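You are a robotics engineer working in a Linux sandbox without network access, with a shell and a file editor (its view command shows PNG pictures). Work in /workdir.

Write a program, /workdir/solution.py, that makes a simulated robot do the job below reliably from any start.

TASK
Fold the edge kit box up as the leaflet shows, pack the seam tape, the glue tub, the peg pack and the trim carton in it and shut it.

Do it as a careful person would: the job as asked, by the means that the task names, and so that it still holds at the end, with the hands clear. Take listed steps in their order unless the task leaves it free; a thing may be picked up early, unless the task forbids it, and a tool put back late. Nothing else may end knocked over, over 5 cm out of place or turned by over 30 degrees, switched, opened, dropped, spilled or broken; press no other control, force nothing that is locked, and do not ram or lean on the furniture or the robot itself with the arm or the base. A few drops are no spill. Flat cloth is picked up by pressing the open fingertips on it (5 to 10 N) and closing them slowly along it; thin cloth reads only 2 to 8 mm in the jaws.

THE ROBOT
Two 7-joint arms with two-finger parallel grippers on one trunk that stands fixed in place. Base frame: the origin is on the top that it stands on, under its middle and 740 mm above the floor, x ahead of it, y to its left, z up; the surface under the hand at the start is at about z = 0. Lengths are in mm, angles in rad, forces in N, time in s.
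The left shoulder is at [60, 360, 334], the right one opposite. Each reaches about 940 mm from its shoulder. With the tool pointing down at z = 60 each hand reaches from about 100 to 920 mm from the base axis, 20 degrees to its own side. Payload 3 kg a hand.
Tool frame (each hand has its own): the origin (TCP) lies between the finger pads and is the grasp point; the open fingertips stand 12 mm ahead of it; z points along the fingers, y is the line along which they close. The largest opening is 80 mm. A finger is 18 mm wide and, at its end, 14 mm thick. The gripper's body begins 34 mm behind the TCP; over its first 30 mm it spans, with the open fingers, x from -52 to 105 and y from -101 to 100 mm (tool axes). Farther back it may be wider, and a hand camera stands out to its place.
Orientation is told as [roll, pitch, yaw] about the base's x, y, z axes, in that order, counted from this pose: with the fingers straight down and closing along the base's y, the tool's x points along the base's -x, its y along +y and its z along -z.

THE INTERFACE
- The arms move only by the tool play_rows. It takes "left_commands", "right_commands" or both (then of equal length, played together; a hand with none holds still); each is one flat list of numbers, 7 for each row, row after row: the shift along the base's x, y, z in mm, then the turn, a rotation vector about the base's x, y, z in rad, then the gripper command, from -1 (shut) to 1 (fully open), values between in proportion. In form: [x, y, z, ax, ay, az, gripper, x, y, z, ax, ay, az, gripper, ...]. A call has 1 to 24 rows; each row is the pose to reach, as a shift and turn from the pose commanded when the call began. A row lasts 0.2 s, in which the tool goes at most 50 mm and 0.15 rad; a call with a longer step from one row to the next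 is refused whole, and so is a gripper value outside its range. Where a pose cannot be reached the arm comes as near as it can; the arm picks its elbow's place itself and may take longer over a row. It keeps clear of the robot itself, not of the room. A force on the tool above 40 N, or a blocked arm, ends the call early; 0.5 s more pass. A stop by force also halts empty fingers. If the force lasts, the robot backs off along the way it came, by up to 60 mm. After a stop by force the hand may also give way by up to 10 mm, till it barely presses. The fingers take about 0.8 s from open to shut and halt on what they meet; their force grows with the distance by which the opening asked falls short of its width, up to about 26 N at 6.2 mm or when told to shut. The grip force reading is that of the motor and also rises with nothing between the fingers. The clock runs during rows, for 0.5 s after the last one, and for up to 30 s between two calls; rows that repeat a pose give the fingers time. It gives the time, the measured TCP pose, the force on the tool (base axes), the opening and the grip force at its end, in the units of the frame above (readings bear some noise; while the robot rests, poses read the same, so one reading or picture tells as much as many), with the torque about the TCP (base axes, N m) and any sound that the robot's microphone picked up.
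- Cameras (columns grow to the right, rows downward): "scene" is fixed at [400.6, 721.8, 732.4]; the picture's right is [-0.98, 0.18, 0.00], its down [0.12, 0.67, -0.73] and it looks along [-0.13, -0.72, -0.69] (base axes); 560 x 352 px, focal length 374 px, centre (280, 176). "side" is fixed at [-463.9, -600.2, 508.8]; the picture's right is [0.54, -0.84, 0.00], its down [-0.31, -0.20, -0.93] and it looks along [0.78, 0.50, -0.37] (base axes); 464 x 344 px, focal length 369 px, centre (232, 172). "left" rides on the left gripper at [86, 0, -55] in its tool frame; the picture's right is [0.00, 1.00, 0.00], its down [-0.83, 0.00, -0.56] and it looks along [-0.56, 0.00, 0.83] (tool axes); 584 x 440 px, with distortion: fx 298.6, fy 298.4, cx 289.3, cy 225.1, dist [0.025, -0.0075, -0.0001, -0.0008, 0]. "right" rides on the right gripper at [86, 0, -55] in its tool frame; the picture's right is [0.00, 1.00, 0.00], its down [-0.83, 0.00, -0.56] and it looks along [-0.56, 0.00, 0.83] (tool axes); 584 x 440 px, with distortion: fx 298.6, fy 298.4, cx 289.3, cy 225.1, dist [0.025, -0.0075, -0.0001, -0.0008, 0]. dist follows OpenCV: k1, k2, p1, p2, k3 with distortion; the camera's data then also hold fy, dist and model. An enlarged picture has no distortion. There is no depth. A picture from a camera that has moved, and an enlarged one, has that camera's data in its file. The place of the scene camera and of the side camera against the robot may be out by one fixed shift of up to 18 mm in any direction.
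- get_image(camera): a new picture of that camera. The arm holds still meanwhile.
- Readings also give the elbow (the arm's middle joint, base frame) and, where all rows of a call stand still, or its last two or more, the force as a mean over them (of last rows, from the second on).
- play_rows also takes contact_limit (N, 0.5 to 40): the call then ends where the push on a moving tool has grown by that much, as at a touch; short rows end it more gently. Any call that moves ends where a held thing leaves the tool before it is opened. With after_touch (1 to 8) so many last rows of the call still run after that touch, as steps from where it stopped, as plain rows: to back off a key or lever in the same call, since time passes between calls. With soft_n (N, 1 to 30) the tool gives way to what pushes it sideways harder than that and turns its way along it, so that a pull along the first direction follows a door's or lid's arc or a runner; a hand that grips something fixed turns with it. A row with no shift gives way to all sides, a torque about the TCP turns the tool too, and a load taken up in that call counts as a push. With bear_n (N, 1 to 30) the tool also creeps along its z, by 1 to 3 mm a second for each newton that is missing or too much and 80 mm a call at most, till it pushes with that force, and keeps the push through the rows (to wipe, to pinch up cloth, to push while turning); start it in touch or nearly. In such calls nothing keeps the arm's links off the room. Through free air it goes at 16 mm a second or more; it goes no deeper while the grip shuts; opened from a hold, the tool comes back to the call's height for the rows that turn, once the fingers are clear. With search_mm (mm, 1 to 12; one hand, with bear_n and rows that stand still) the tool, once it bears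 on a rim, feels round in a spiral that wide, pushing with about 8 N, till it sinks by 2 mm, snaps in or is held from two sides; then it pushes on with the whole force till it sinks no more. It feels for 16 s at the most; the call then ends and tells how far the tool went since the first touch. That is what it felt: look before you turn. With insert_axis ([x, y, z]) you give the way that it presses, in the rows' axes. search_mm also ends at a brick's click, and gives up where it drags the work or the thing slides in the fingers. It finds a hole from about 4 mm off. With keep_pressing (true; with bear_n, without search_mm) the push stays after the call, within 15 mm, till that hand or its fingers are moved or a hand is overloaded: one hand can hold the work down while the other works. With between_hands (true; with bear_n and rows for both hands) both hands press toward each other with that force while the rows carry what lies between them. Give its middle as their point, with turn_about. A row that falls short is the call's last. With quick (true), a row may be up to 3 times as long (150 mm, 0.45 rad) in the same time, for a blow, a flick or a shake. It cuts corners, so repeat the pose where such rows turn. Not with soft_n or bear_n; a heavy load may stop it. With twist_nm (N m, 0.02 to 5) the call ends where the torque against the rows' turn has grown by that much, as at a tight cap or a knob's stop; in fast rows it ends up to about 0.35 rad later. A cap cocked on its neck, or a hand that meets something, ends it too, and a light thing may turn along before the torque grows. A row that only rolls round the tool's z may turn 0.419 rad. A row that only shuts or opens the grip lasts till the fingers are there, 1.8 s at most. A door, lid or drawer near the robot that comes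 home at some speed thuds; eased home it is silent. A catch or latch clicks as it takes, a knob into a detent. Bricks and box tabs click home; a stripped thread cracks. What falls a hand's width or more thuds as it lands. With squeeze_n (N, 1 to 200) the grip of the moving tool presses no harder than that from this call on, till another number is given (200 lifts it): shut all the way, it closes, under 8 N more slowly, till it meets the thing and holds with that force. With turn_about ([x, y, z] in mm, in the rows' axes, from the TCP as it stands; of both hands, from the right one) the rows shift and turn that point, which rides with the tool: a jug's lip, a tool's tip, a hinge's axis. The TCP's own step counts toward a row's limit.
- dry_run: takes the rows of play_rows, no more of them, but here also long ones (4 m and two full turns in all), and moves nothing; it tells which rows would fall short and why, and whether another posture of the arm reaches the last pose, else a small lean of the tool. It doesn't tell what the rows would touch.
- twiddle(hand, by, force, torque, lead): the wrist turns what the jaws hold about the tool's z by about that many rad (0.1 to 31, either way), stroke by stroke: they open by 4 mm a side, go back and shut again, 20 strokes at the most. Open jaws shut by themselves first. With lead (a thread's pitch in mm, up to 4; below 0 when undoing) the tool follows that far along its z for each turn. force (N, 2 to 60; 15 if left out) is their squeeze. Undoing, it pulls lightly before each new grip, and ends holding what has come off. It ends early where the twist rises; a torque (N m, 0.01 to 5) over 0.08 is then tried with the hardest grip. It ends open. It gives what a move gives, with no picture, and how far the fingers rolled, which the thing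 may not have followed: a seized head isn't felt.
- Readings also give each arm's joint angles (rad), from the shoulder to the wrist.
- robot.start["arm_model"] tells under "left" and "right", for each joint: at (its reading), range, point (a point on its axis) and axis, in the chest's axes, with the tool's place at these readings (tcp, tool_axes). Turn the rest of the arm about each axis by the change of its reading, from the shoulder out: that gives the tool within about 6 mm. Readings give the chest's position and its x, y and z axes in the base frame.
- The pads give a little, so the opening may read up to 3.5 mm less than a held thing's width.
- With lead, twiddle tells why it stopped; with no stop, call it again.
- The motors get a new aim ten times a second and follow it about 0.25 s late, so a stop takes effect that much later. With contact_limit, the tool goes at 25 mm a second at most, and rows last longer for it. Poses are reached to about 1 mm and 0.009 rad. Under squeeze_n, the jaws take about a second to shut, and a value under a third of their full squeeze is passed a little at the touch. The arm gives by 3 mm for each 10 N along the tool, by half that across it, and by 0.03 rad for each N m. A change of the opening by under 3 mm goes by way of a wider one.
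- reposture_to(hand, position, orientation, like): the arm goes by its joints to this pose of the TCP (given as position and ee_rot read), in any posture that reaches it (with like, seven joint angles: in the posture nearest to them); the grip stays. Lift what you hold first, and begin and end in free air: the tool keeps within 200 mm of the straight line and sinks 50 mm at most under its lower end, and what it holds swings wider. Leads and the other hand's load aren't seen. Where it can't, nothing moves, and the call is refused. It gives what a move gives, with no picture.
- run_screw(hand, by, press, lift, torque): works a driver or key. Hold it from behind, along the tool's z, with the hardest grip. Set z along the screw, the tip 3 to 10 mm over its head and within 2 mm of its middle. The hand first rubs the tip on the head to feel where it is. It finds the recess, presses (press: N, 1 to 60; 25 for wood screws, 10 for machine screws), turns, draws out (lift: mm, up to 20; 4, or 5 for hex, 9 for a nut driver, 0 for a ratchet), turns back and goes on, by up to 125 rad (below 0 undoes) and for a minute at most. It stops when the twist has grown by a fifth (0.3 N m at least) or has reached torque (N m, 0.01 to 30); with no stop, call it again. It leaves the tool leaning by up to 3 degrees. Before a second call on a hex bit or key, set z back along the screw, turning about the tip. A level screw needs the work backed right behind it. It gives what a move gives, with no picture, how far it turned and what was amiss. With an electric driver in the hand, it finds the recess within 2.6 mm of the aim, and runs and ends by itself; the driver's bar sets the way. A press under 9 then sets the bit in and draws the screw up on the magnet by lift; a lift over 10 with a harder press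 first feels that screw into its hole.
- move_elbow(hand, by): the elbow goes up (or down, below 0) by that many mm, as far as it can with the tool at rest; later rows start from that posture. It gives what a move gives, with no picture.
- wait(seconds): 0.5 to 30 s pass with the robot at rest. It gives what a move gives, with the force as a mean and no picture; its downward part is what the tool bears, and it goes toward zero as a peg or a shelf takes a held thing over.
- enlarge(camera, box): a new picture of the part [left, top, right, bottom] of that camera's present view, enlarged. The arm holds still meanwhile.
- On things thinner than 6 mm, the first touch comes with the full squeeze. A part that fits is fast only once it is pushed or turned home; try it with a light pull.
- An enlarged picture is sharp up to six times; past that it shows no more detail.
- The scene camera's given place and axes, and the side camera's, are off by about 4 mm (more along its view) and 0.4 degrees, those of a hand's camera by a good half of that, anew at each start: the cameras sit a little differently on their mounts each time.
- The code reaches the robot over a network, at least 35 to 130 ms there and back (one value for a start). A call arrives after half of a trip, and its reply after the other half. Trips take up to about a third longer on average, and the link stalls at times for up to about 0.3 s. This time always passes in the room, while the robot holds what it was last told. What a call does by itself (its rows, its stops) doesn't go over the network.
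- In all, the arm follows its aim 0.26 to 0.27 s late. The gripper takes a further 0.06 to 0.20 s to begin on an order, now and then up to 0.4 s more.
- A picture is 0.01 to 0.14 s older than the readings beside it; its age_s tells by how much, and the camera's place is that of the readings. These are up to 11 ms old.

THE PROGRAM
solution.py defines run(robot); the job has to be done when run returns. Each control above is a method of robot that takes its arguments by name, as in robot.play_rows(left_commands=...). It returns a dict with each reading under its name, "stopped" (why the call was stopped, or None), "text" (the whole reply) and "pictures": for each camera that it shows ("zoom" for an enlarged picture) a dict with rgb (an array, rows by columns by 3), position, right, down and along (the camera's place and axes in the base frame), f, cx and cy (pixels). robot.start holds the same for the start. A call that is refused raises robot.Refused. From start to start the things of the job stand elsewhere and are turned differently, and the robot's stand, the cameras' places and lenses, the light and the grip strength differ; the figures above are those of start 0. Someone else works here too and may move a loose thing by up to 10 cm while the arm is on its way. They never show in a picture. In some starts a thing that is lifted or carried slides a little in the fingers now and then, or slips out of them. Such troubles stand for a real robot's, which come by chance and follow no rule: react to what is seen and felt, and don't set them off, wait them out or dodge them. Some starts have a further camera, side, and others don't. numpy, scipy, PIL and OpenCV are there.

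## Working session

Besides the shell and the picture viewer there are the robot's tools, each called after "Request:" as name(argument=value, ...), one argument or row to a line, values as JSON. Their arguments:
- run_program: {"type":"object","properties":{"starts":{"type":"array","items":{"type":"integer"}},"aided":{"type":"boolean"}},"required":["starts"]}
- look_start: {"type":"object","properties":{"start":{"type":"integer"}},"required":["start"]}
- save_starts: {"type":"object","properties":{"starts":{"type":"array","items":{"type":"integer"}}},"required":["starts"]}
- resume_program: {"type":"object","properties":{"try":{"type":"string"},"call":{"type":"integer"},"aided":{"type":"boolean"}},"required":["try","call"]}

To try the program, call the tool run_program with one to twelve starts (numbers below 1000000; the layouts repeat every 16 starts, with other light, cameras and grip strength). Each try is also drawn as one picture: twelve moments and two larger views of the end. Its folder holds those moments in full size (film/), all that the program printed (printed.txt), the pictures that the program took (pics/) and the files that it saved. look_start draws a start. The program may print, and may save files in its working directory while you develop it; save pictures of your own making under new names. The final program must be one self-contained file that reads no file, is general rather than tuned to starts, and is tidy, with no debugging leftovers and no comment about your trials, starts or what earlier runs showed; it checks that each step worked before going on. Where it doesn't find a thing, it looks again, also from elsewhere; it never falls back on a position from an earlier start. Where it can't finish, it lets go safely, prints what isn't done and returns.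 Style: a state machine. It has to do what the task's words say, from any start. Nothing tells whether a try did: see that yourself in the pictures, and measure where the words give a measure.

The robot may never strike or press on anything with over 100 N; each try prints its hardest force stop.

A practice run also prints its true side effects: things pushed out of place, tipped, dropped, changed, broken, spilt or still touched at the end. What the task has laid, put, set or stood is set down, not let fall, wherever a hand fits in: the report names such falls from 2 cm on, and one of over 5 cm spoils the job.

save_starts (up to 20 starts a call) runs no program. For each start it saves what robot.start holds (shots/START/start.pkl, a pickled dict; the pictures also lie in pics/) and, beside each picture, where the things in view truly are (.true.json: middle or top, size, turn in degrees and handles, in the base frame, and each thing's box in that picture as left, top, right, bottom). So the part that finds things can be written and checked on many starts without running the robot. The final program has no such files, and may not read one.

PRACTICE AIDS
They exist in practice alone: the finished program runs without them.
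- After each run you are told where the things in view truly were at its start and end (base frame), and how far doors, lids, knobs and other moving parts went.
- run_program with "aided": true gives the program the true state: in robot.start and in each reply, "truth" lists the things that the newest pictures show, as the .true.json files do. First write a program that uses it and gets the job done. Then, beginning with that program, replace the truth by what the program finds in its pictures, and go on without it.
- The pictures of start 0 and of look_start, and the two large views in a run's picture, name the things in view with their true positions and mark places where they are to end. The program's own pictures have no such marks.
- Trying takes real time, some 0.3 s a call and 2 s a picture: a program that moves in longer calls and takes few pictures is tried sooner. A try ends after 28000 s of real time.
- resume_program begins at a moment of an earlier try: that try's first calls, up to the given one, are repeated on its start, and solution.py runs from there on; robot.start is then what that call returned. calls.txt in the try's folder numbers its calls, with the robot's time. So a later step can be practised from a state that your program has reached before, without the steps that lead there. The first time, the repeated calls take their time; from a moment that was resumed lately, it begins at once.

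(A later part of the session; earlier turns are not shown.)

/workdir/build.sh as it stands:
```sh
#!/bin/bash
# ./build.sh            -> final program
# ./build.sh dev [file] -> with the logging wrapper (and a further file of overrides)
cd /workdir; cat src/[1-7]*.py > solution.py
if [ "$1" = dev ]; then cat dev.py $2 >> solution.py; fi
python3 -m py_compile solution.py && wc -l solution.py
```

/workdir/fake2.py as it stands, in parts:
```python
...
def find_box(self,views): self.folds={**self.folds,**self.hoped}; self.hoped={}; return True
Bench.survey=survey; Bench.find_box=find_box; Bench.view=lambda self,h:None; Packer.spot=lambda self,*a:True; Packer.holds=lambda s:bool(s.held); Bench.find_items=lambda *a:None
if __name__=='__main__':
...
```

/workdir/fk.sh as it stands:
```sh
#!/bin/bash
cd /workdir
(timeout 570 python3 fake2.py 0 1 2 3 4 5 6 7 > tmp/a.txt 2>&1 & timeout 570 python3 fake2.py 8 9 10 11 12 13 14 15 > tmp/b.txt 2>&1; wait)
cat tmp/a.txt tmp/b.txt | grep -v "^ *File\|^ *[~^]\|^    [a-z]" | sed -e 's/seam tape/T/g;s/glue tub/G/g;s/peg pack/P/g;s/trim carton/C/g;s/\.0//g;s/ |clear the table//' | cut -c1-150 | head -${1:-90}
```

```bash
cd /workdir && cat src/10_geometry* src/20_vision*
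```

```text
"""Fold the edge kit box, pack four things in it and shut it.

Lengths are in mm and angles in degrees. The box frame has its origin on the table under the middle of the
box's floor, with y toward the lid and z up.
"""
import math
import re
from collections import namedtuple
from contextlib import suppress
from functools import partial
from itertools import product

import cv2
import numpy as np
from scipy.spatial.transform import Rotation


class Trouble(Exception):
    """A step did not work."""


class OutOfReach(Trouble):
    """An arm did not get to a pose."""


# ---------------------------------------------------------------- geometry

HANDS = ('left', 'right')
SIDE = {'left': -1, 'right': 1}
OTHER = {'left': 'right', 'right': 'left'}
TOOL_DOWN = np.diag([-1.0, 1.0, -1.0])
DOWN = np.array([0.0, 0.0, -1.0])
TIP = 12.0            # the fingertips stand this far ahead of the TCP
FINGER_HALF = 8.5     # half the width of a fingertip
FINGER_THICK = 12.3
KNUCKLE = 26.0        # how thick a finger is at its root
FAR_EDGE = (-FINGER_HALF, 0.0, TIP)   # the fingertips' edge that faces away from the camera
CAMERA = np.array([86.0, 0.0, -55.0])
CAMERA_TILT = 34.0
HAND_POINTS = np.array([(x, y, z) for x in (-20, 20) for y in range(-102, 103, 34) for z in (-34, -100)]
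                       + [(x, y, z) for x in (-31, 31) for y in (-55, 0, 55) for z in (-44, -100)]
                       + [(x, y, z) for x in (-52, 75, 105) for y in (-18, 18) for z in (-43, -80)]
                       + [(x, y, z) for x in (-38, 38) for y in (-38, 38) for z in (-120, -170, -220)], float)
HAND_BALLS = np.array([(0, y, -67, 34) for y in range(-72, 73, 24)] + [(x, 0, -62, 22) for x in (-32, 55, 86)]
                      + [(0, 0, z, 46) for z in range(-215, -120, 30)] + [(0, y, -8, 18) for y in (-45, 0, 45)], float)

Pose = namedtuple('Pose', 'p R opening', defaults=[None])


def cos(angle):
    return math.cos(math.radians(angle))


def sin(angle):
    return math.sin(math.radians(angle))


def heading(angle):
    return np.array([cos(angle), sin(angle)])


def wrap(angle, middle=0.0, period=360.0):
    return (angle - middle + period / 2) % period - period / 2 + middle


def turn(axis, angle):
    return cv2.Rodrigues(np.asarray(axis, float) * math.radians(angle))[0]


def turn_z(angle):
    return turn((0, 0, 1), angle)


def rotvec(R):
    return Rotation.from_matrix(R).as_rotvec()


def yaw_of(R):
    return math.degrees(math.atan2(-R[1, 0], -R[0, 0]))


def moved(pose, shift, opening=None):
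    return Pose(pose.p + shift, pose.R, pose.opening if opening is None else opening)


def raised(pose, height, opening=None):
    return moved(pose, -height * DOWN, opening)


def backed_off(pose, distance):
    return moved(pose, -distance * pose.R[:, 2])


class Frame:
    """A place and a heading on the table."""

    def __init__(self, x=0.0, y=0.0, yaw=0.0):
        self.o, self.yaw, self.Q = np.array([x, y, 0.0]), yaw, turn_z(yaw)

    def point(self, p):
        return np.asarray(p, float) @ self.Q.T + self.o

    def local(self, p):
        return (np.asarray(p, float) - self.o) @ self.Q

    def child(self, x, y, yaw=0.0):
        return Frame(*self.point((x, y, 0))[:2], self.yaw + yaw)

    def tool(self, yaw, lean=0.0, toward=0.0):
        """Fingers down, turned by yaw, with the wrist leaning toward the given heading."""
        return self.Q @ turn((-sin(toward), cos(toward), 0), lean) @ turn_z(yaw) @ TOOL_DOWN

    def put(self, p, R, opening=None, at=(0.0, 0.0, TIP)):
        """The pose that brings the tool's point `at` to p."""
        return Pose(self.point(p) - R @ np.asarray(at, float), R, opening)


BASE = Frame()


def rectangle(x0, x1, y0, y1):
    return [(x0, y0), (x1, y0), (x1, y1), (x0, y1)]


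def circle(radius):
    return [radius * heading(angle) for angle in range(0, 360, 10)]


def box_panels():
    """name: (parent, a point of the hinge, the outward direction, the outline in the flat blank)"""
    wing = [(81.5, 136.5), (96, 142.5), (107, 153.5), (116.5, 169), (122.9, 183), (122.9, 260.5), (81.5, 277)]
    panels = {
        'floor': (None, None, None, rectangle(-86.5, 86.5, -81.5, 81.5)),
        'front wall': ('floor', (0, -81.5), (0, -1), rectangle(-86.5, 86.5, -130.5, -81.5)),
        'wall top': ('front wall', (0, -130.5), (0, -1), rectangle(-84, 84, -137.4, -130.5)),
        'inner wall': ('wall top', (0, -137.4), (0, -1), [(-81, -184.3), (81, -184.3), (83.7, -137.4), (-83.7, -137.4)]),
        'back wall': ('floor', (0, 81.5), (0, 1), rectangle(-86.5, 86.5, 81.5, 130.5)),
        'lid': ('back wall', (0, 130.5), (0, 1), rectangle(-81.5, 81.5, 130.5, 283.4)),
        'flap': ('lid', (0, 283.4), (0, 1), [(-77, 283.4), (77, 283.4), (65.3, 323.8), (-65.3, 323.8)]),
    }
    for side, s in (('left', -1), ('right', 1)):
        panels[side + ' tab'] = ('inner wall', (0, -184.3), (0, -1), rectangle(30 * s, 63 * s, -187.2, -184.3))
        panels[side + ' side'] = ('floor', (86.5 * s, 0), (s, 0), rectangle(86.5 * s, 135.5 * s, -78.5, 78.5))
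        panels[side + ' wing'] = ('lid', (81.5 * s, 0), (s, 0), [(s * x, y) for x, y in wing])
        for end, t, tip in (('front', -1, 138), ('back', 1, 134.5)):
            ear = [(89.5, 78.5), (133.6, 78.5), (133.6, tip - 20), (123.6, tip), (89.5, tip)]
            panels[f'{side} {end} ear'] = (side + ' side', (0, 78.5 * t), (0, t), [(s * x, t * y) for x, y in ear])
    return panels


PANELS = box_panels()
CARD = 3.0


def panel_frames(folds):
    """Each panel's turn and shift in the box frame, for the given fold angles."""
    frames = {}
    for name, (parent, hinge, out, _) in PANELS.items():
        if parent is None:
            frames[name] = (np.eye(3), np.zeros(3))
        else:
            pivot, Q = np.array([*hinge, CARD / 2]), turn((out[1], -out[0], 0), folds.get(name, 0.0))
            R, t = frames[parent]
            frames[name] = (R @ Q, t + R @ (pivot - Q @ pivot))
    return frames


def plates(box, folds):
    """The corners of every panel, on both its faces, in the base frame."""
    return [box.point(np.array([(x, y, z) for z in (0, CARD) for x, y in PANELS[name][3]]) @ R.T + t)
            for name, (R, t) in panel_frames(folds).items()]


def rim_samples(spacing=7.0):
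    """Points along every panel's rim: the panel's number, the point and the rim's direction."""
    rows = []
    for k, (_, _, _, outline) in enumerate(PANELS.values()):
        corners = np.array(outline, float)
        for a, b in zip(corners, np.roll(corners, -1, axis=0)):
            length = np.linalg.norm(b - a)
            n = int(length / spacing)
            rows += [(k, *(a + (b - a) * (i + 1) / (n + 1)), z, *(b - a) / length, 0)
                     for i in range(n) for z in (0, CARD)]
    rows = np.array(rows)
    return rows[:, 0].astype(int), rows[:, 1:4], rows[:, 4:]


RIM_PANEL, RIM_POINT, RIM_WAY = rim_samples()


def rims(box, folds):
    """The rim samples and their directions in the base frame."""
    R, t = (np.array(part)[RIM_PANEL] for part in zip(*panel_frames(folds).values()))
    return box.point(np.einsum('nij,nj->ni', R, RIM_POINT) + t), np.einsum('nij,nj->ni', R, RIM_WAY) @ box.Q.T


class Item(namedtuple('Item', 'name length width height hole colours berth slide')):
    """A thing to pack. It is set down at its berth in the box frame and then slid along x."""

    @property
    def round(self):
        return self.length == self.width

    def outline(self):
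        if self.round:
            return circle(self.width / 2)
        return rectangle(-self.length / 2, self.length / 2, -self.width / 2, self.width / 2)


ITEMS = (Item('seam tape', 54, 54, 19, 32, ((4, 12, 0.12),), (15, 46), 32),
         Item('glue tub', 50, 50, 23, 0, ((310, 35, 0.15),), (-24, 48), 0),
         Item('peg pack', 80, 40, 22, 0, ((183, 13, 0.2),), (3, -21), -53),
         Item('trim carton', 70, 45, 20, 0, ((45, 6, 0.36), (41, 12, 0.58)), (18, -23), 0))
LEAFLET = rectangle(-96, 96, -210, 210)


def footprint(item, place):
    return place.point([(x, y, 0) for x, y in item.outline()])


# ---------------------------------------------------------------- vision

TABLE_COLOUR = (207, 11, 0.15)   # hue, its spread and the least saturation
CARD_COLOUR = (35, 16, 0.24)


def sample(image, uv, outside=0.0):
    """Bilinear look-up at the pixel places uv, an array of rows by columns by 2."""
    uv = (uv - 0.5).astype(np.float32)
    return cv2.remap(image, uv[..., 0], uv[..., 1], cv2.INTER_LINEAR, borderValue=(outside,) * 3)


def colour_cast(picture):
    """Red, green and blue in proportion, as a hand camera shows its own open fingers, which are grey."""
    rgb, f = np.ascontiguousarray(picture['rgb']), picture['f']
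    patches = [cv2.getRectSubPix(rgb, (20, 20), (picture['cx'] + x * f, picture['cy'] + 0.55 * f)) for x in (-0.7, 0.7)]
    pixels = np.reshape(patches, (-1, 3)) + 1.0
    return np.median(pixels / pixels[:, 1:2], 0)


class View:
    """A hand camera's picture. `seat` is that camera's mounting error: a shift in mm, then a turn in degrees."""

    def __init__(self, picture, seat, cast):
        self.seat = seat
        self.origin = np.array(picture['position'], float)
        self.axes = Rotation.from_matrix([picture[k] for k in ('right', 'down', 'along')]).as_matrix()
        self.focal = np.array([picture['f'], picture.get('fy', picture['f'])])
        self.centre = np.array([picture['cx'], picture['cy']])
        self.dist = picture.get('dist', np.zeros(5))
        rgb = cv2.GaussianBlur(np.float32(picture['rgb'] / cast), (0, 0), 0.7)
        self.hsv = cv2.cvtColor(rgb / 255, cv2.COLOR_RGB2HSV)
        self.warmth = rgb[..., 0] - rgb[..., 2]
        self.tint = self.warmth / (rgb.sum(2) + 30)
        self.table, self.card = self.coloured(TABLE_COLOUR), self.coloured(CARD_COLOUR)

    def coloured(self, *colours):
        hue, saturation, value = cv2.split(self.hsv)
        masks = [(np.abs(wrap(hue - middle)) < spread) & (saturation > least) for middle, spread, least in colours]
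        return np.float32(np.any(masks, 0) & (value > 0.07))

    def evidence(self, item, boxed=False):
        """1 where the picture has the item's colour, -1 where it has that of something else, otherwise 0.

        In the box, what is bright and pale is an item's glare, and what is dark is the walls' shadow.
        """
        own, (_, saturation, value) = self.coloured(*item.colours), cv2.split(self.hsv)
        others = [self.coloured(*other.colours) for other in ITEMS if other != item]
        if boxed:
            own = own * (value > 0.16) + (value > 0.55) * (saturation < 0.3) * (1 - self.card)
            others += [self.card, value < 0.16]
        else:
            others += [self.table] + [self.card] * (abs(item.colours[0][0] - CARD_COLOUR[0]) > CARD_COLOUR[1])
        return np.where(own > 0, 1, -np.max(others, 0)).astype(np.float32)

    def project(self, points):
        q = ((points - self.origin) @ self.axes.T - self.seat[:3]) @ turn(self.seat[3:], 1.0)
        x, y = (np.clip(q[..., k] / np.maximum(q[..., 2], 1.0), -1.6, 1.6) for k in (0, 1))
        k1, k2, p1, p2, k3 = self.dist
        r2 = x * x + y * y
        gain = 1 + r2 * (k1 + r2 * (k2 + r2 * k3))
        bent = (x * gain + 2 * p1 * x * y + p2 * (r2 + 2 * x * x), y * gain + p1 * (r2 + 2 * y * y) + 2 * p2 * x * y)
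        return np.stack(bent, -1) * self.focal + self.centre

    def silhouette(self, bodies, zoom=1):
        """The mask of convex bodies, each given by its corners."""
        mask = np.zeros(np.multiply(self.table.shape, zoom), np.uint8)
        pixels = np.int32((self.project(np.vstack(bodies)) * zoom - 0.5) * 16)
        for corners in np.split(pixels, np.cumsum([len(body) for body in bodies])[:-1]):
            cv2.fillConvexPoly(mask, cv2.convexHull(corners), 1, shift=4)
        return mask

    def edges(self, box, folds, reach):
        """Seek the card's edge against the table within `reach` pixels of the box's expected outline.

        Gives the rim samples at which it is found, the normals there and the places found, and all rim samples
        at which it should show.
        """
        points, ways = rims(box, folds)
        uv = self.project(points)
        along = self.project(points + ways) - uv
        normal = along[:, ::-1] * (1, -1) / (np.linalg.norm(along, axis=1, keepdims=True) + 1e-9)
        mask = self.silhouette(plates(box, folds), zoom=4)
        steps = np.array([-4, -2, -0.5, 0.5, 2, 4])
        covered = sample(mask, 4 * (uv[:, None] + steps[:, None] * normal[:, None]), 1) > 0
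        ahead = ~covered[:, 3:].any(1) & covered[:, :3].all(1)
        behind = ~covered[:, :3].any(1) & covered[:, 3:].all(1)
        normal[behind] *= -1
        index = np.flatnonzero(ahead | behind)
        if not len(index):
            return index, normal[index], uv[index], index
        uv, normal = uv[index], normal[index]
        steps = np.arange(-reach - 3, reach + 3.1, 0.5)
        line = uv[:, None] + steps[:, None] * normal[:, None]
        warmth, tint = sample(self.warmth, line), sample(self.tint, line)
        table, card = sample(self.table, line), sample(self.card, line)
        drop = (warmth[:, 4:-8] - warmth[:, 8:-4]) * (card[:, :-12] > 0.5) * (tint[:, 12:] < -0.02)
        best, row = drop.argmax(1), np.arange(len(index))
        window = warmth[row[:, None], best[:, None] + np.arange(2, 11)]
        share = (window - window[:, -1:]) / np.maximum(window[:, :1] - window[:, -1:], 1e-3)
        offset = steps[best + 2] + 0.5 * np.clip(share, 0, 1).sum(1) - 0.25
        found = drop[row, best] > 8
        in_sight = (table + card)[:, [2 * reach, 2 * reach + 12]].min(1) > 0.5
        return index[found], normal[found], (uv + offset[:, None] * normal)[found], index[found | in_sight]


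class Grid:
    """A level grid onto which pictures are laid, and in which outlines are sought."""

    def __init__(self, low, high, cell):
        self.low, self.cell = np.array(low, float), cell
        self.shape = tuple(np.round((high - self.low) / cell).astype(int) + 1)

    def places(self, height=0.0):
        return np.dstack([np.stack(np.indices(self.shape), -1) * self.cell + self.low, np.full(self.shape, height)])

    def layers(self, views, pick, height=0.0):
        places = self.places(height)
        return np.array([sample(pick(view), view.project(places)) for view in views])

    def at(self, layer, point):
        return layer[tuple(np.clip(np.round((point[:2] - self.low) / self.cell), 0, np.subtract(self.shape, 1)).astype(int))]

    def draw(self, *outlines):
        mask = np.zeros(self.shape, np.uint8)
        for outline in outlines:
            cells = (np.asarray(outline)[:, :2] - self.low) / self.cell
            cv2.fillConvexPoly(mask, cv2.convexHull(np.int32(np.round(cells[:, ::-1] * 16))), 1, shift=4)
        return mask

    def distances(self, mask):
        return cv2.distanceTransform(1 - mask, cv2.DIST_L2, 5) * self.cell

    def grow(self, mask, margin):
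        return np.uint8(self.distances(mask) <= margin)

    def match(self, evidence, outlines, yaws, band, hole=0.0, flank=(0.0, 0.0)):
        """The score and place at which the outlines cover the most evidence and the band round them the least.

        A round hole in the middle and the strip that a shift by `flank` sweeps count for neither.
        """
        outlines = [np.asarray(outline)[:, :2] for outline in outlines]
        half = np.linalg.norm(np.vstack(outlines), axis=1).max() + band + np.linalg.norm(flank)
        half = np.full(2, math.ceil(half / self.cell) * self.cell)
        stamp, best = Grid(-half, half, self.cell), (-np.inf, None)
        for yaw in yaws:
            turned = [outline @ turn_z(yaw)[:2, :2].T for outline in outlines]
            shape = stamp.draw(*turned)
            top = shape & (np.linalg.norm(stamp.places(), axis=2) >= hole / 2)
            ring = stamp.grow(shape, band) & 1 - stamp.draw(*(np.vstack([corners, corners + flank]) for corners in turned))
            score = cv2.filter2D(evidence, -1, np.float32(top / top.sum() - ring / ring.sum()),
                                 borderType=cv2.BORDER_CONSTANT)
            if score.max() > best[0]:
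                peak = np.unravel_index(score.argmax(), score.shape)
                best = (float(score.max()), Frame(*(self.low + np.multiply(peak, self.cell)), yaw))
        return best


TABLE = Grid((-120, -860), (720, 660), 4.0)
Fit = namedtuple('Fit', 'box folds matched share')


def search_item(views, item, card):
    """How well the item shows anywhere on the table, and its rough place. `card` is the mask of the box."""
    layers = TABLE.layers(views, lambda view: view.evidence(item), item.height)
    evidence = layers.sum(0) / (np.abs(layers).sum(0) + 0.3) - np.float32(card) / 2
    return TABLE.match(evidence, [item.outline()], [0] if item.round else range(-90, 90, 10), 12, item.hole)


def fit_item(view, item, near, foot=0.0):
    """How well the item shows about the given place, standing at the height `foot`, and its exact place."""
    grid = Grid(near.o[:2] - 100, near.o[:2] + 100, 1.0)
    evidence = grid.layers([view], lambda view: view.evidence(item, foot == CARD), foot + item.height)[0]
    evidence += 0.3 * (1 - np.abs(evidence))
    flank = (view.origin - near.o)[:2] * item.height / (view.origin[2] - foot)
    score, place = grid.match(evidence, [item.outline()], [0] if item.round else range(-90, 90, 6), 6, item.hole, flank)
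    if not item.round:
        score, place = grid.match(evidence, [item.outline()], place.yaw + np.arange(-4, 5), 6, item.hole, flank)
    return score, place


def held_offset(view, item, place, foot):
    """How far along x of that place the item sits that the hand holds with its foot at the given height."""
    def cover(offset):
        outline = footprint(item, place.child(offset, 0))
        body = np.vstack([outline - height * DOWN for height in (foot, foot + item.height)])
        return cv2.sumElems(evidence * view.silhouette([body]))[0]

    evidence = view.evidence(item)
    evidence += 0.3 * (1 - np.abs(evidence))
    return max(range(-25, 26), key=cover)


def bare_table(views, box, folds):
    """The mask of the table that is seen bare or lies under the box."""
    seen = np.uint8(TABLE.layers(views, lambda view: view.table).max(0) > 0.5)
    return seen | TABLE.grow(TABLE.draw(*plates(box, folds)), 12)


def search_leaflet(bare):
    """The place of the leaflet, a tall tent that stands on the table and faces the robot."""
    return TABLE.match(1 - 2 * np.float32(bare), [LEAFLET], range(-24, 25, 3), 30)[1]


def search_box(views, folds):
    """The rough place at which the box's footprint best covers the card that is seen."""
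    evidence = np.clip(TABLE.layers(views, lambda view: view.card - 2 * view.table).sum(0), -1, 1)
    return TABLE.match(evidence, plates(BASE, folds), range(-90, 91, 5), 24)[1]


def align_box(views, box, folds, free=()):
    """Move the box and its free folds, in ever smaller steps, till it covers the most card: cover, place, folds."""
    evidence = [view.card - view.table for view in views]

    def cover(x):
        bodies = plates(Frame(*x[:3]), {**folds, **dict(zip(free, x[3:]))})
        return sum(cv2.sumElems(layer * view.silhouette(bodies))[0] for view, layer in zip(views, evidence))

    x = np.array([*box.o[:2], box.yaw] + [folds.get(name, 0.0) for name in free])
    best = cover(x)
    for size in (12, 12, 6, 6, 3):
        for step in np.diag([size, size, size / 3] + [size / 2] * len(free)):
            for signed in (step, -step):
                for _ in range(5):
                    score = cover(x + signed)
                    if score < best + 10:
                        break
                    x, best = x + signed, score
    return best, Frame(*x[:3]), {**folds, **dict(zip(free, x[3:]))}


def fit_box(views, box, folds, free=(), seats=(), reaches=(10, 6, 4, 3, 3)):
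    """Fit the box's place, the free fold angles and the given camera seats to the card's outline."""
    def unpack(x):
        for k, seat in enumerate(seats):
            seat[:] = x[3 + len(free) + 6 * k:][:6]
        return Frame(*x[:3]), {**folds, **dict(zip(free, x[3:]))}

    def misses(x, seen):
        points = rims(*unpack(x))[0]
        return np.concatenate([((view.project(points[index]) - uv) * normal).sum(1)
                               for view, (index, normal, uv, _) in zip(views, seen)])

    prior = np.array([*box.o[:2], box.yaw] + [folds.get(name, 0.0) for name in free] + [0.0] * 6 * len(seats))
    spread = np.array([30, 30, 10] + [3] * len(free) + [1.5, 1.5, 3, 0.15, 0.15, 0.15] * len(seats))
    x = prior.copy()
    for reach in reaches:
        seen = [view.edges(*unpack(x), reach) for view in views]
        miss = misses(x, seen)
        slope = np.stack([(misses(x + step, seen) - miss) / 0.05 for step in 0.05 * np.eye(len(x))], 1)
        change = np.zeros(len(x))
        for scale in np.geomspace(reach, reach / 4, 5):
            weighted = slope.T / (1 + ((miss + slope @ change) / scale) ** 2)
            change = -np.linalg.solve(weighted @ slope + np.diag(spread ** -2.0),
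                                      weighted @ miss + (x - prior) / spread ** 2)
        x += change
    matched = int((np.abs(misses(x, seen)) < 1.5).sum())
    return Fit(*unpack(x), matched, matched / max(1, sum(len(s[3]) for s in seen)))
```

```bash
cd /workdir && sed -i 's/Bench.find_items=lambda \*a:None/Bench.find_items=lambda *a:None; held_offset=lambda *a:0/' fake2.py && time bash fk.sh 110
```

```text
## layout 0
The box is folded, packed and shut.
   t 1127 T(370.3,-22.9,80) G(300.7,-8.6,80) P(263.1,-72,80) C(329.7,-85.8,80)
   leaflet 11 right @ lift_edge:10<crease:8 |fold up the right side
   leaflet 5 right @ turn_ear:13<fold_front_ear:4 |turn in the right front ear
   feet 1 left[30, 0] @ hold_side:5<fold_front_ear:1 |turn in the left front ear
   reach -40  @ look:2<fold_front_ear:6 |turn in the left front ear
   leaflet 3 right @ carry:1<fold_back_ears:2 |turn in the back ears
   leaflet 1 left @ turn_ear:13<fold_back_ears:5 |turn in the back ears
   feet -3 left[30, 0] @ lift_edge:18<crease:8 |crease the left wing
## layout 1
The box is folded, packed and shut.
   t 1016 T(370.3,-22.9,80) G(300.7,-8.6,80) P(263.1,-72,80) C(329.7,-85.8,80)
   feet 1 left[30, 0] @ hold_side:5<fold_front_ear:1 |turn in the left front ear
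   reach -40  @ look:2<fold_front_ear:6 |turn in the left front ear
   feet -3 left[30, 0] @ lift_edge:18<crease:8 |crease the left wing
   leaflet 7 right @ hold_side:5<raise_lid:10 |raise the back wall
   leaflet 7 right @ raise_lid:15<raise_back_wall:2 |raise the back wall
   leaflet 7 right @ raise_back_wall:5 |raise the back wall
   leaflet 7 right @ let_go:1<raise_back_wall:7 |raise the back wall
   leaflet 1 right @ grasp:3<take:9 |pack the P
   leaflet 3 right @ convey:1<take:10 |pack the P
   leaflet 7 right @ hold_side:5<raise_lid:10 |shut the lid
   leaflet 7 right @ raise_lid:15<tuck_flap:15 |shut the lid
   leaflet 7 right @ tuck_flap:16<shut_lid:4 |shut the lid
   leaflet 7 right @ let_go:1<tuck_flap:17 |shut the lid
## layout 2
The box is folded, packed and shut.
   t 1104 T(370.3,-22.9,80) G(300.7,-8.6,80) P(263.1,-72,80) C(329.7,-85.8,80)
   mast-arm -4 right.bulge @ convey:1<set_down:3
   mast-arm -0 right.fore @ <genexpr>:0<lower:5
   mast-arm -3 right.fore @ lower:6<set_down:4
   mast-arm -3 right.fore @ release:1<set_down:8
   mast-arm 2 right.fore @ set_down:10<fetch:8
   feet 1 left[30, 0] @ hold_side:5<fold_front_ear:1 |turn in the left front ear
   reach -40  @ look:2<fold_front_ear:6 |turn in the left front ear
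   feet -3 left[30, 0] @ lift_edge:18<crease:8 |crease the left wing
## layout 3
The box is folded, packed and shut.
   t 1099 T(370.3,-22.9,80) G(300.7,-8.6,80) P(263.1,-72,80) C(329.7,-85.8,80)
   reach -3  @ grasp:2<take:9
   feet 1 left[30, 0] @ hold_side:5<fold_front_ear:1 |turn in the left front ear
   reach -40  @ look:2<fold_front_ear:6 |turn in the left front ear
   feet -3 left[30, 0] @ lift_edge:18<crease:8 |crease the left wing
## layout 4
The box is folded, packed and shut.
   t 1116 T(370.3,-22.9,80) G(300.7,-8.6,80) P(263.1,-72,80) C(329.7,-85.8,80)
   reach -1  @ grasp:2<take:9
   feet 1 left[30, 0] @ hold_side:5<fold_front_ear:1 |turn in the left front ear
   reach -40  @ look:2<fold_front_ear:6 |turn in the left front ear
   feet -3 left[30, 0] @ lift_edge:18<crease:8 |crease the left wing
## layout 5
The box is folded, packed and shut.
   t 1100 T(370.3,-22.9,80) G(300.7,-8.6,80) P(263.1,-72,80) C(329.7,-85.8,80)
   feet 1 left[30, 0] @ hold_side:5<fold_front_ear:1 |turn in the left front ear
   reach -40  @ look:2<fold_front_ear:6 |turn in the left front ear
   feet -3 left[30, 0] @ lift_edge:18<crease:8 |crease the left wing
## layout 6
The box is folded, packed and shut.
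   t 1088 T(370.3,-22.9,80) G(300.7,-8.6,80) P(263.1,-72,80) C(329.7,-85.8,80)
   feet 1 left[30, 0] @ hold_side:5<fold_front_ear:1 |turn in the left front ear
   reach -40  @ look:2<fold_front_ear:6 |turn in the left front ear
   feet -3 left[30, 0] @ lift_edge:18<crease:8 |crease the left wing
   leaflet 3 right @ hold_side:5<bring:20 |raise the back wall
   leaflet 4 right @ carry:1<bring:21 |raise the back wall
## layout 7
The box is folded, packed and shut.
   t 1037 T(370.3,-22.9,80) G(300.7,-8.6,80) P(263.1,-72,80) C(329.7,-85.8,80)
   feet 1 left[30, 0] @ hold_side:5<fold_front_ear:1 |turn in the left front ear
   reach -40  @ look:2<fold_front_ear:6 |turn in the left front ear
   feet -3 left[30, 0] @ lift_edge:18<crease:8 |crease the left wing
## layout 8
The box is folded, packed and shut.
   t 1157 T(370.3,-22.9,80) G(300.7,-8.6,80) P(263.1,-72,80) C(329.7,-85.8,80)
   mast-arm -13 right.bulge @ grasp:3<take:9
   mast-arm -4 right.bulge @ convey:1<take:10
   feet 1 left[30, 0] @ hold_side:5<fold_front_ear:1 |turn in the left front ear
   reach -40  @ look:2<fold_front_ear:6 |turn in the left front ear
   feet -3 left[30, 0] @ lift_edge:18<crease:8 |crease the left wing
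## layout 9
The box is folded, packed and shut.
   t 1090 T(370.3,-22.9,80) G(300.7,-8.6,80) P(263.1,-72,80) C(329.7,-85.8,80)
   feet 1 left[30, 0] @ hold_side:5<fold_front_ear:1 |turn in the left front ear
   reach -40  @ look:2<fold_front_ear:6 |turn in the left front ear
   feet -3 left[30, 0] @ lift_edge:18<crease:8 |crease the left wing
## layout 10
The box is folded, packed and shut.
   t 1125 T(370.3,-22.9,80) G(300.7,-8.6,80) P(263.1,-72,80) C(329.7,-85.8,80)
   feet 1 right[30, 0] @ convey:1<take:10
   feet 1 left[30, 0] @ hold_side:5<fold_front_ear:1 |turn in the left front ear
   reach -40  @ look:2<fold_front_ear:6 |turn in the left front ear
   feet -3 left[30, 0] @ lift_edge:18<crease:8 |crease the left wing
## layout 11
The box is folded, packed and shut.
   t 1057 T(370.3,-22.9,80) G(300.7,-8.6,80) P(263.1,-72,80) C(329.7,-85.8,80)
   leaflet 7 right @ lift_edge:10<crease:8 |fold up the right side
   feet 1 left[30, 0] @ hold_side:5<fold_front_ear:1 |turn in the left front ear
   reach -40  @ look:2<fold_front_ear:6 |turn in the left front ear
   leaflet 9 right @ hold_side:5<fold_back_ears:1 |turn in the back ears
   leaflet 3 right @ carry:1<fold_back_ears:2 |turn in the back ears
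   feet -3 left[30, 0] @ lift_edge:18<crease:8 |crease the left wing
## layout 12
The box is folded, packed and shut.
   t 1096 T(370.3,-22.9,80) G(300.7,-8.6,80) P(263.1,-72,80) C(329.7,-85.8,80)
   feet 1 left[30, 0] @ hold_side:5<fold_front_ear:1 |turn in the left front ear
   reach -40  @ look:2<fold_front_ear:6 |turn in the left front ear
   feet -3 left[30, 0] @ lift_edge:18<crease:8 |crease the left wing
## layout 13
The box is folded, packed and shut.
   t 1067 T(370.3,-22.9,80) G(300.7,-8.6,80) P(263.1,-72,80) C(329.7,-85.8,80)
real	1m21.304s
user	2m38.644s
sys	0m0.461s
```

```bash
cd /workdir && cat tmp/o1.py && ./build.sh dev tmp/o1.py && cp -r src tmp/src_075
```

```text
TRIES = 4
2056 solution.py
```

Request:
run_program(
  starts=[208,209,210,211,212,214,215,216,218,219,220,223],
  aided=true,
)

```text
start 208: the program ran to its end; ended at 644 s after 338 calls; force stops 3, the hardest at 40 N; side effects: none; picture: runs/075_start208/film.png
truly, at the start (base frame, mm): edge kit box middle [216.0, 85.0, 2.0], turned 27.0 degrees; seam tape middle [191.0, -189.0, 10.0], turned -6.0 degrees; edge kit box inside top [215.0, 87.0, 3.0], turned 27.0 degrees; glue tub middle [266.0, -281.0, 12.0], turned -82.0 degrees; peg pack middle [83.0, -235.0, 11.0], turned 92.0 degrees; trim carton middle [406.0, -227.0, 10.0], turned 148.0 degrees; fabric bolt middle [464.0, -480.0, 20.0], turned -89.0 degrees; box leaflet middle [580.0, 83.0, 133.0], turned -99.0 degrees; edge kit box right front ear middle [363.0, 40.0, 2.0], turned to -0.0 degrees (shut 90.0, open 0.0)
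truly, at the end (base frame, mm): edge kit box middle [281.0, 11.0, 2.0], turned 27.0 degrees; seam tape middle [448.0, -316.0, 10.0], turned -5.0 degrees; edge kit box inside top [280.0, 13.0, 3.0], turned 27.0 degrees; glue tub middle [452.0, -379.0, 12.0], turned -81.0 degrees; peg pack middle [528.0, -359.0, 11.0], turned 90.0 degrees; trim carton middle [372.0, -363.0, 10.0], turned 90.0 degrees; edge kit box inner wall middle [325.0, -76.0, 62.0], turned to 38.1 degrees (shut 90.0, open 0.0); edge kit box wall top middle [332.0, -91.0, 41.0], turned to 48.1 degrees (shut 90.0, open 0.0); edge kit box right back ear middle [320.0, 148.0, 25.0], turned to -14.8 degrees (shut 90.0, open 0.0); edge kit box left front ear middle [264.0, -89.0, 29.0], turned to 83.4 degrees (shut 90.0, open 0.0); edge kit box front wall middle [325.0, -77.0, 20.0], turned to 46.8 degrees (shut 90.0, open 0.0); edge kit box right side middle [361.0, 52.0, 26.0], turned to 82.2 degrees (shut 90.0, open 0.0); edge kit box right lid wing middle [277.0, 245.0, 2.0], turned to 0.7 degrees (shut 90.0, open 0.0); edge kit box right front ear middle [373.0, -35.0, 30.0], turned to 80.6 degrees (shut 90.0, open 0.0); edge kit box back wall middle [233.0, 106.0, 2.0], turned to -0.0 degrees (shut 90.0, open 0.0); edge kit box lid middle [188.0, 196.0, 2.0], turned to 0.0 degrees (shut 90.0, open 0.0)
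truly, parts that move: edge kit box right front ear turns from 90 (shut) to 0 (open) degrees: -0 at the start, -33.5 to 139.7 on the way, 80.6 at the end; edge kit box right side turns from 90 (shut) to 0 (open) degrees: 0 at the start, 0 to 148.1 on the way, 82.2 at the end; edge kit box right back ear turns from 90 (shut) to 0 (open) degrees: 0 at the start, -33.5 to 0.1 on the way, -14.8 at the end; edge kit box front wall turns from 90 (shut) to 0 (open) degrees: -0 at the start, -0 to 88.3 on the way, 46.8 at the end; edge kit box wall top turns from 90 (shut) to 0 (open) degrees: -0 at the start, -0 to 96.7 on the way, 48.1 at the end; edge kit box back wall turns from 90 (shut) to 0 (open) degrees: -0 at the start, -0.3 to 2.1 on the way, -0 at the end; edge kit box inner wall turns from 90 (shut) to 0 (open) degrees: 0 at the start, 0 to 75.1 on the way, 38.1 at the end; edge kit box right lid wing turns from 90 (shut) to 0 (open) degrees: 0 at the start, 0 to 0.7 on the way, 0.7 at the end
Could not roll and lock the front wall: a pose is out of reach.
Could not roll and lock the front wall: stopped in row 4 (right hand): the force on the tool passed its limit at 40 N (the readings are from after the stop); the commanded pose is now the measured one.
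Could not roll and lock the front wall: stopped in row 5 (left hand): the force on the tool passed its limit at 40 N (the readings are from after the stop); the commanded pose is now the measured one.
Could not roll and lock the front wall: stopped in row 5 (right hand): the force on the tool passed its limit at 40 N (the readings are from after the stop); the commanded pose is now the measured one.
Not done: roll and lock the front wall, turn in the back ears, crease the flap, crease the left wing, crease the right wing, lift the lid, raise the back wall, pack the seam tape, pack the glue tub, pack the peg pack, pack the trim carton, shut the lid.

start 209: the program ran to its end; ended at 204 s after 124 calls; force stops 0; side effects: none; picture: runs/075_start209/film.png
truly, at the start (base frame, mm): edge kit box middle [246.0, -175.0, 2.0], turned 19.0 degrees; seam tape middle [248.0, -511.0, 10.0], turned 173.0 degrees; edge kit box inside top [245.0, -173.0, 3.0], turned 19.0 degrees; glue tub middle [141.0, -576.0, 12.0], turned -8.0 degrees; peg pack middle [412.0, -487.0, 11.0], turned 135.0 degrees; trim carton middle [255.0, -629.0, 10.0], turned 100.0 degrees; box leaflet middle [570.0, -217.0, 133.0], turned -91.0 degrees; edge kit box inner wall middle [299.0, -328.0, 2.0], turned to 0.0 degrees (shut 90.0, open 0.0); edge kit box wall top middle [290.0, -302.0, 2.0], turned to -0.0 degrees (shut 90.0, open 0.0); edge kit box front wall middle [280.0, -275.0, 2.0], turned to -0.0 degrees (shut 90.0, open 0.0); edge kit box right front ear middle [386.0, -240.0, 2.0], turned to -0.0 degrees (shut 90.0, open 0.0); edge kit box left front ear middle [176.0, -313.0, 2.0], turned to -0.0 degrees (shut 90.0, open 0.0); edge kit box right side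 middle [351.0, -138.0, 2.0], turned to 0.0 degrees (shut 90.0, open 0.0); edge kit box left side middle [141.0, -211.0, 2.0], turned to 0.0 degrees (shut 90.0, open 0.0); edge kit box right back ear middle [316.0, -39.0, 2.0], turned to 0.0 degrees (shut 90.0, open 0.0); edge kit box back wall middle [211.0, -75.0, 2.0], turned to -0.0 degrees (shut 90.0, open 0.0)
truly, at the end (base frame, mm): edge kit box middle [246.0, -175.0, 2.0], turned 19.0 degrees; seam tape middle [359.0, -588.0, 10.0], turned 173.0 degrees; edge kit box inside top [245.0, -173.0, 3.0], turned 19.0 degrees; glue tub middle [141.0, -576.0, 12.0], turned -8.0 degrees; peg pack middle [412.0, -487.0, 11.0], turned 135.0 degrees; trim carton middle [255.0, -629.0, 10.0], turned 100.0 degrees; edge kit box right side middle [351.0, -138.0, 2.0], turned to 0.0 degrees (shut 90.0, open 0.0); edge kit box right front ear middle [386.0, -240.0, 2.0], turned to -0.0 degrees (shut 90.0, open 0.0); edge kit box front wall middle [280.0, -275.0, 2.0], turned to -0.0 degrees (shut 90.0, open 0.0); edge kit box right lid wing middle [272.0, 57.0, 2.0], turned to 0.0 degrees (shut 90.0, open 0.0); edge kit box right back ear middle [316.0, -39.0, 2.0], turned to 0.0 degrees (shut 90.0, open 0.0); edge kit box wall top middle [290.0, -302.0, 2.0], turned to -0.0 degrees (shut 90.0, open 0.0); edge kit box back wall middle [211.0, -75.0, 2.0], turned to -0.0 degrees (shut 90.0, open 0.0); edge kit box inner wall middle [299.0, -328.0, 2.0], turned to 0.0 degrees (shut 90.0, open 0.0); edge kit box left side middle [141.0, -211.0, 2.0], turned to 0.0 degrees (shut 90.0, open 0.0); box leaflet middle [570.0, -217.0, 133.0], turned -91.0 degrees
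truly, parts that move: edge kit box inner wall turns from 90 (shut) to 0 (open) degrees: 0 at the start, 0 to 0 on the way, 0 at the end; edge kit box wall top turns from 90 (shut) to 0 (open) degrees: -0 at the start, -0 to -0 on the way, -0 at the end; edge kit box front wall turns from 90 (shut) to 0 (open) degrees: -0 at the start, -0 to -0 on the way, -0 at the end; edge kit box right front ear turns from 90 (shut) to 0 (open) degrees: -0 at the start, -0 to -0 on the way, -0 at the end; edge kit box left front ear turns from 90 (shut) to 0 (open) degrees: -0 at the start, -0 to -0 on the way, -0 at the end; edge kit box right side turns from 90 (shut) to 0 (open) degrees: 0 at the start, 0 to 0 on the way, 0 at the end; edge kit box left side turns from 90 (shut) to 0 (open) degrees: 0 at the start, 0 to 0 on the way, 0 at the end; edge kit box right back ear turns from 90 (shut) to 0 (open) degrees: 0 at the start, 0 to 0 on the way, 0 at the end
Could not clear the table: a pose is out of reach.
Could not clear the table: a pose is out of reach.
Could not clear the table: a pose is out of reach.
Could not clear the table: a pose is out of reach.
Not done: clear the table, fold up the left side, fold up the right side, turn in the right front ear, turn in the left front ear, roll and lock the front wall, turn in the back ears, crease the flap, crease the left wing, crease the right wing, lift the lid, raise the back wall, pack the seam tape, pack the glue tub, pack the peg pack, pack the trim carton, shut the lid.

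start 210: the program ran to its end; ended at 650 s after 323 calls; force stops 0; side effects: none; picture: runs/075_start210/film.png
truly, at the start (base frame, mm): edge kit box middle [215.0, 113.0, 2.0], turned -25.0 degrees; seam tape middle [340.0, -171.0, 10.0], turned -112.0 degrees; edge kit box inside top [215.0, 114.0, 3.0], turned -25.0 degrees; glue tub middle [84.0, -198.0, 12.0], turned -74.0 degrees; peg pack middle [410.0, -301.0, 11.0], turned -171.0 degrees; trim carton middle [230.0, -270.0, 10.0], turned -180.0 degrees; box leaflet middle [577.0, 42.0, 133.0], turned -88.0 degrees; fabric bolt middle [464.0, -480.0, 20.0], turned -89.0 degrees; edge kit box right back ear middle [359.0, 163.0, 2.0], turned to 0.0 degrees (shut 90.0, open 0.0); edge kit box right side middle [316.0, 67.0, 2.0], turned to 0.0 degrees (shut 90.0, open 0.0); edge kit box right lid wing middle [394.0, 262.0, 2.0], turned to 0.0 degrees (shut 90.0, open 0.0); edge kit box right front ear middle [271.0, -31.0, 2.0], turned to -0.0 degrees (shut 90.0, open 0.0)
truly, at the end (base frame, mm): edge kit box middle [272.0, -18.0, 2.0], turned 27.0 degrees; seam tape middle [372.0, -381.0, 10.0], turned -113.0 degrees; edge kit box inside top [271.0, -16.0, 3.0], turned 27.0 degrees; glue tub middle [531.0, -378.0, 12.0], turned -74.0 degrees; peg pack middle [453.0, -364.0, 11.0], turned -90.0 degrees; trim carton middle [456.0, -277.0, 10.0], turned -90.0 degrees; edge kit box inner wall middle [329.0, -130.0, 45.0], turned to 34.9 degrees (shut 90.0, open 0.0); edge kit box right back ear middle [311.0, 119.0, 25.0], turned to -14.6 degrees (shut 90.0, open 0.0); edge kit box left front ear middle [257.0, -118.0, 28.0], turned to 81.3 degrees (shut 90.0, open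 0.0); edge kit box wall top middle [331.0, -134.0, 18.0], turned to 51.6 degrees (shut 90.0, open 0.0); edge kit box right front ear middle [369.0, -70.0, 29.0], turned to 65.2 degrees (shut 90.0, open 0.0); edge kit box front wall middle [320.0, -112.0, 8.0], turned to 15.4 degrees (shut 90.0, open 0.0); edge kit box right lid wing middle [267.0, 216.0, 2.0], turned to 0.2 degrees (shut 90.0, open 0.0); edge kit box right side middle [352.0, 23.0, 26.0], turned to 83.1 degrees (shut 90.0, open 0.0); edge kit box left side middle [194.0, -57.0, 26.0], turned to 86.4 degrees (shut 90.0, open 0.0); edge kit box back wall middle [224.0, 77.0, 2.0], turned to 0.0 degrees (shut 90.0, open 0.0)
truly, parts that move: edge kit box right back ear turns from 90 (shut) to 0 (open) degrees: 0 at the start, -33.1 to 0.2 on the way, -14.6 at the end; edge kit box right side turns from 90 (shut) to 0 (open) degrees: 0 at the start, 0 to 148 on the way, 83.1 at the end; edge kit box right lid wing turns from 90 (shut) to 0 (open) degrees: 0 at the start, 0 to 0.2 on the way, 0.2 at the end; edge kit box right front ear turns from 90 (shut) to 0 (open) degrees: -0 at the start, -33.1 to 140.8 on the way, 65.2 at the end; edge kit box back wall turns from 90 (shut) to 0 (open) degrees: -0 at the start, -11.3 to 2.8 on the way, 0 at the end; edge kit box lid turns from 90 (shut) to 0 (open) degrees: 0 at the start, -0.2 to 2.8 on the way, 0 at the end; edge kit box lid flap turns from 90 (shut) to 0 (open) degrees: 0 at the start, 0 to 0.2 on the way, 0.2 at the end; edge kit box left back ear turns from 90 (shut) to 0 (open) degrees: 0 at the start, -30.3 to 0.2 on the way, -13.5 at the end
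Could not roll and lock the front wall: a pose is out of reach.
Could not roll and lock the front wall: the finger finds no edge.
Could not roll and lock the front wall: the inner wall does not close up to the front wall.
Could not roll and lock the front wall: the finger finds no edge.
Not done: roll and lock the front wall, turn in the back ears, crease the flap, crease the left wing, crease the right wing, lift the lid, raise the back wall, pack the seam tape, pack the glue tub, pack the peg pack, pack the trim carton, shut the lid.

start 211: the program ran to its end; ended at 687 s after 339 calls; force stops 2, the hardest at 44 N; side effects: none; picture: runs/075_start211/film.png
truly, at the start (base frame, mm): edge kit box middle [210.0, 135.0, 2.0], turned 2.0 degrees; seam tape middle [400.0, -66.0, 10.0], turned -66.0 degrees; edge kit box inside top [210.0, 136.0, 3.0], turned 2.0 degrees; glue tub middle [193.0, -132.0, 12.0], turned -114.0 degrees; peg pack middle [88.0, -177.0, 11.0], turned -46.0 degrees; trim carton middle [286.0, -130.0, 10.0], turned 150.0 degrees; box leaflet middle [596.0, 262.0, 133.0], turned -84.0 degrees; fabric bolt middle [464.0, -380.0, 20.0], turned -89.0 degrees; edge kit box right side middle [321.0, 139.0, 2.0], turned to 0.0 degrees (shut 90.0, open 0.0); edge kit box right front ear middle [325.0, 31.0, 2.0], turned to -0.0 degrees (shut 90.0, open 0.0); edge kit box right back ear middle [318.0, 244.0, 2.0], turned to 0.0 degrees (shut 90.0, open 0.0)
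truly, at the end (base frame, mm): edge kit box middle [264.0, -3.0, 2.0], turned 29.0 degrees; seam tape middle [455.0, -274.0, 10.0], turned -66.0 degrees; edge kit box inside top [264.0, -1.0, 3.0], turned 29.0 degrees; glue tub middle [492.0, -186.0, 12.0], turned -114.0 degrees; peg pack middle [569.0, -167.0, 11.0], turned -90.0 degrees; trim carton middle [536.0, -257.0, 10.0], turned 90.0 degrees; edge kit box inner wall middle [321.0, -102.0, 48.0], turned to 46.4 degrees (shut 90.0, open 0.0); edge kit box right back ear middle [296.0, 136.0, 25.0], turned to -14.5 degrees (shut 90.0, open 0.0); edge kit box wall top middle [327.0, -113.0, 25.0], turned to 53.6 degrees (shut 90.0, open 0.0); edge kit box left front ear middle [253.0, -103.0, 28.0], turned to 82.2 degrees (shut 90.0, open 0.0); edge kit box front wall middle [316.0, -93.0, 12.0], turned to 23.8 degrees (shut 90.0, open 0.0); edge kit box right front ear middle [360.0, -48.0, 28.0], turned to 73.0 degrees (shut 90.0, open 0.0); edge kit box right side middle [342.0, 41.0, 26.0], turned to 85.0 degrees (shut 90.0, open 0.0); edge kit box right lid wing middle [249.0, 230.0, 2.0], turned to 0.1 degrees (shut 90.0, open 0.0); edge kit box back wall middle [212.0, 90.0, 2.0], turned to -0.0 degrees (shut 90.0, open 0.0); edge kit box left side middle [188.0, -46.0, 26.0], turned to 86.3 degrees (shut 90.0, open 0.0)
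truly, parts that move: edge kit box right side turns from 90 (shut) to 0 (open) degrees: 0 at the start, 0 to 148 on the way, 85 at the end; edge kit box right front ear turns from 90 (shut) to 0 (open) degrees: -0 at the start, -33.1 to 140.6 on the way, 73 at the end; edge kit box right back ear turns from 90 (shut) to 0 (open) degrees: 0 at the start, -33 to 0.3 on the way, -14.5 at the end; edge kit box back wall turns from 90 (shut) to 0 (open) degrees: -0 at the start, -11.9 to 2.9 on the way, -0 at the end; edge kit box right lid wing turns from 90 (shut) to 0 (open) degrees: 0 at the start, 0 to 0.1 on the way, 0.1 at the end; edge kit box front wall turns from 90 (shut) to 0 (open) degrees: -0 at the start, -0 to 86.7 on the way, 23.8 at the end; edge kit box wall top turns from 90 (shut) to 0 (open) degrees: -0 at the start, -0 to 93.7 on the way, 53.6 at the end; edge kit box inner wall turns from 90 (shut) to 0 (open) degrees: 0 at the start, 0 to 91.1 on the way, 46.4 at the end
Could not clear the table: a pose is out of reach.
Could not roll and lock the front wall: a pose is out of reach.
Could not roll and lock the front wall: stopped in row 5 (right hand): the force on the tool passed its limit at 40 N (the readings are from after the stop) (hand on the other arm); the commanded pose is now the measured one.
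Could not roll and lock the front wall: the inner wall does not close up to the front wall.
Could not roll and lock the front wall: stopped in row 2 (right hand): the force on the tool passed its limit at 44 N (the readings are from after the stop); the commanded pose is now the measured one.
Not done: roll and lock the front wall, turn in the back ears, crease the flap, crease the left wing, crease the right wing, lift the lid, raise the back wall, pack the seam tape, pack the glue tub, pack the peg pack, pack the trim carton, shut the lid.

start 212: the program ran to its end; ended at 1322 s after 672 calls; force stops 3, the hardest at 47 N; side effects: none; picture: runs/075_start212/film.png
truly, at the start (base frame, mm): edge kit box middle [268.0, 132.0, 2.0], turned 17.0 degrees; seam tape middle [101.0, -47.0, 10.0], turned -33.0 degrees; edge kit box inside top [268.0, 134.0, 3.0], turned 17.0 degrees; glue tub middle [421.0, -131.0, 12.0], turned -4.0 degrees; peg pack middle [264.0, -192.0, 11.0], turned -54.0 degrees; trim carton middle [110.0, -186.0, 10.0], turned -32.0 degrees; box leaflet middle [546.0, 258.0, 133.0], turned -84.0 degrees; fabric bolt middle [414.0, -380.0, 20.0], turned -89.0 degrees; edge kit box right side middle [374.0, 166.0, 2.0], turned to 0.0 degrees (shut 90.0, open 0.0); edge kit box right front ear middle [407.0, 63.0, 2.0], turned to -0.0 degrees (shut 90.0, open 0.0); edge kit box right back ear middle [343.0, 267.0, 2.0], turned to 0.0 degrees (shut 90.0, open 0.0); edge kit box inner wall middle [317.0, -22.0, 2.0], turned to 0.0 degrees (shut 90.0, open 0.0); edge kit box wall top middle [309.0, 4.0, 2.0], turned to -0.0 degrees (shut 90.0, open 0.0)
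truly, at the end (base frame, mm): edge kit box middle [315.0, -64.0, 2.0], turned -10.0 degrees; seam tape middle [371.0, -24.0, 13.0], turned -36.0 degrees; edge kit box inside top [315.0, -63.0, 3.0], turned -10.0 degrees; glue tub middle [300.0, -12.0, 15.0], turned -29.0 degrees; peg pack middle [261.0, -76.0, 14.0], turned -99.0 degrees; trim carton middle [329.0, -89.0, 13.0], turned -99.0 degrees; edge kit box wall top middle [302.0, -142.0, 51.0], turned to 90.4 degrees (shut 90.0, open 0.0); edge kit box front wall middle [301.0, -145.0, 26.0], turned to 89.4 degrees (shut 90.0, open 0.0); edge kit box inner wall middle [303.0, -138.0, 26.0], turned to 88.7 degrees (shut 90.0, open 0.0); edge kit box lid flap middle [303.0, -134.0, 25.0], turned to 85.2 degrees (shut 90.0, open 0.0); edge kit box right front ear middle [358.0, -151.0, 26.0], turned to 89.6 degrees (shut 90.0, open 0.0); edge kit box lid middle [316.0, -57.0, 48.0], turned to 94.5 degrees (shut 90.0, open 0.0); edge kit box left front ear middle [246.0, -132.0, 26.0], turned to 89.6 degrees (shut 90.0, open 0.0); edge kit box right lid wing middle [397.0, -73.0, 29.0], turned to 90.0 degrees (shut 90.0, open 0.0); edge kit box right side middle [400.0, -79.0, 26.0], turned to 90.0 degrees (shut 90.0, open 0.0); edge kit box left lid wing middle [235.0, -46.0, 29.0], turned to 90.1 degrees (shut 90.0, open 0.0)
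truly, parts that move: edge kit box right side turns from 90 (shut) to 0 (open) degrees: 0 at the start, 0 to 147 on the way, 90 at the end; edge kit box right front ear turns from 90 (shut) to 0 (open) degrees: -0 at the start, -28.7 to 143.5 on the way, 89.6 at the end; edge kit box right back ear turns from 90 (shut) to 0 (open) degrees: 0 at the start, -28.6 to 158.2 on the way, 90 at the end; edge kit box inner wall turns from 90 (shut) to 0 (open) degrees: 0 at the start, 0 to 109.5 on the way, 88.7 at the end; edge kit box wall top turns from 90 (shut) to 0 (open) degrees: -0 at the start, -0 to 91.8 on the way, 90.4 at the end; edge kit box front wall turns from 90 (shut) to 0 (open) degrees: -0 at the start, -0 to 90 on the way, 89.4 at the end; edge kit box back wall turns from 90 (shut) to 0 (open) degrees: -0 at the start, -0.4 to 90.5 on the way, 87.6 at the end; edge kit box right lid wing turns from 90 (shut) to 0 (open) degrees: 0 at the start, 0 to 158 on the way, 90 at the end
Could not turn in the right front ear: the box is not where it was.
Could not roll and lock the front wall: stopped in row 5 (right hand): the force on the tool passed its limit at 47 N (the readings are from after the stop); the commanded pose is now the measured one.
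Could not roll and lock the front wall: stopped in row 5 (right hand): the force on the tool passed its limit at 40 N (the readings are from after the stop); the commanded pose is now the measured one.
Could not roll and lock the front wall: stopped in row 5 (right hand): the force on the tool passed its limit at 40 N (the readings are from after the stop); the commanded pose is now the measured one.
The box is folded, packed and shut.

start 214: the program ran to its end; ended at 626 s after 313 calls; force stops 4, the hardest at 48 N; side effects: none; picture: runs/075_start214/film.png
truly, at the start (base frame, mm): edge kit box middle [248.0, -240.0, 2.0], turned 24.0 degrees; seam tape middle [192.0, -581.0, 10.0], turned 39.0 degrees; edge kit box inside top [247.0, -238.0, 3.0], turned 24.0 degrees; glue tub middle [450.0, -432.0, 12.0], turned -145.0 degrees; peg pack middle [79.0, -573.0, 11.0], turned -171.0 degrees; trim carton middle [317.0, -471.0, 10.0], turned -146.0 degrees; box leaflet middle [600.0, -224.0, 133.0], turned -91.0 degrees; edge kit box right side middle [350.0, -195.0, 2.0], turned to 0.0 degrees (shut 90.0, open 0.0); edge kit box right back ear middle [307.0, -98.0, 2.0], turned to 0.0 degrees (shut 90.0, open 0.0); edge kit box right front ear middle [393.0, -293.0, 2.0], turned to -0.0 degrees (shut 90.0, open 0.0); edge kit box right lid wing middle [255.0, -6.0, 2.0], turned to 0.0 degrees (shut 90.0, open 0.0)
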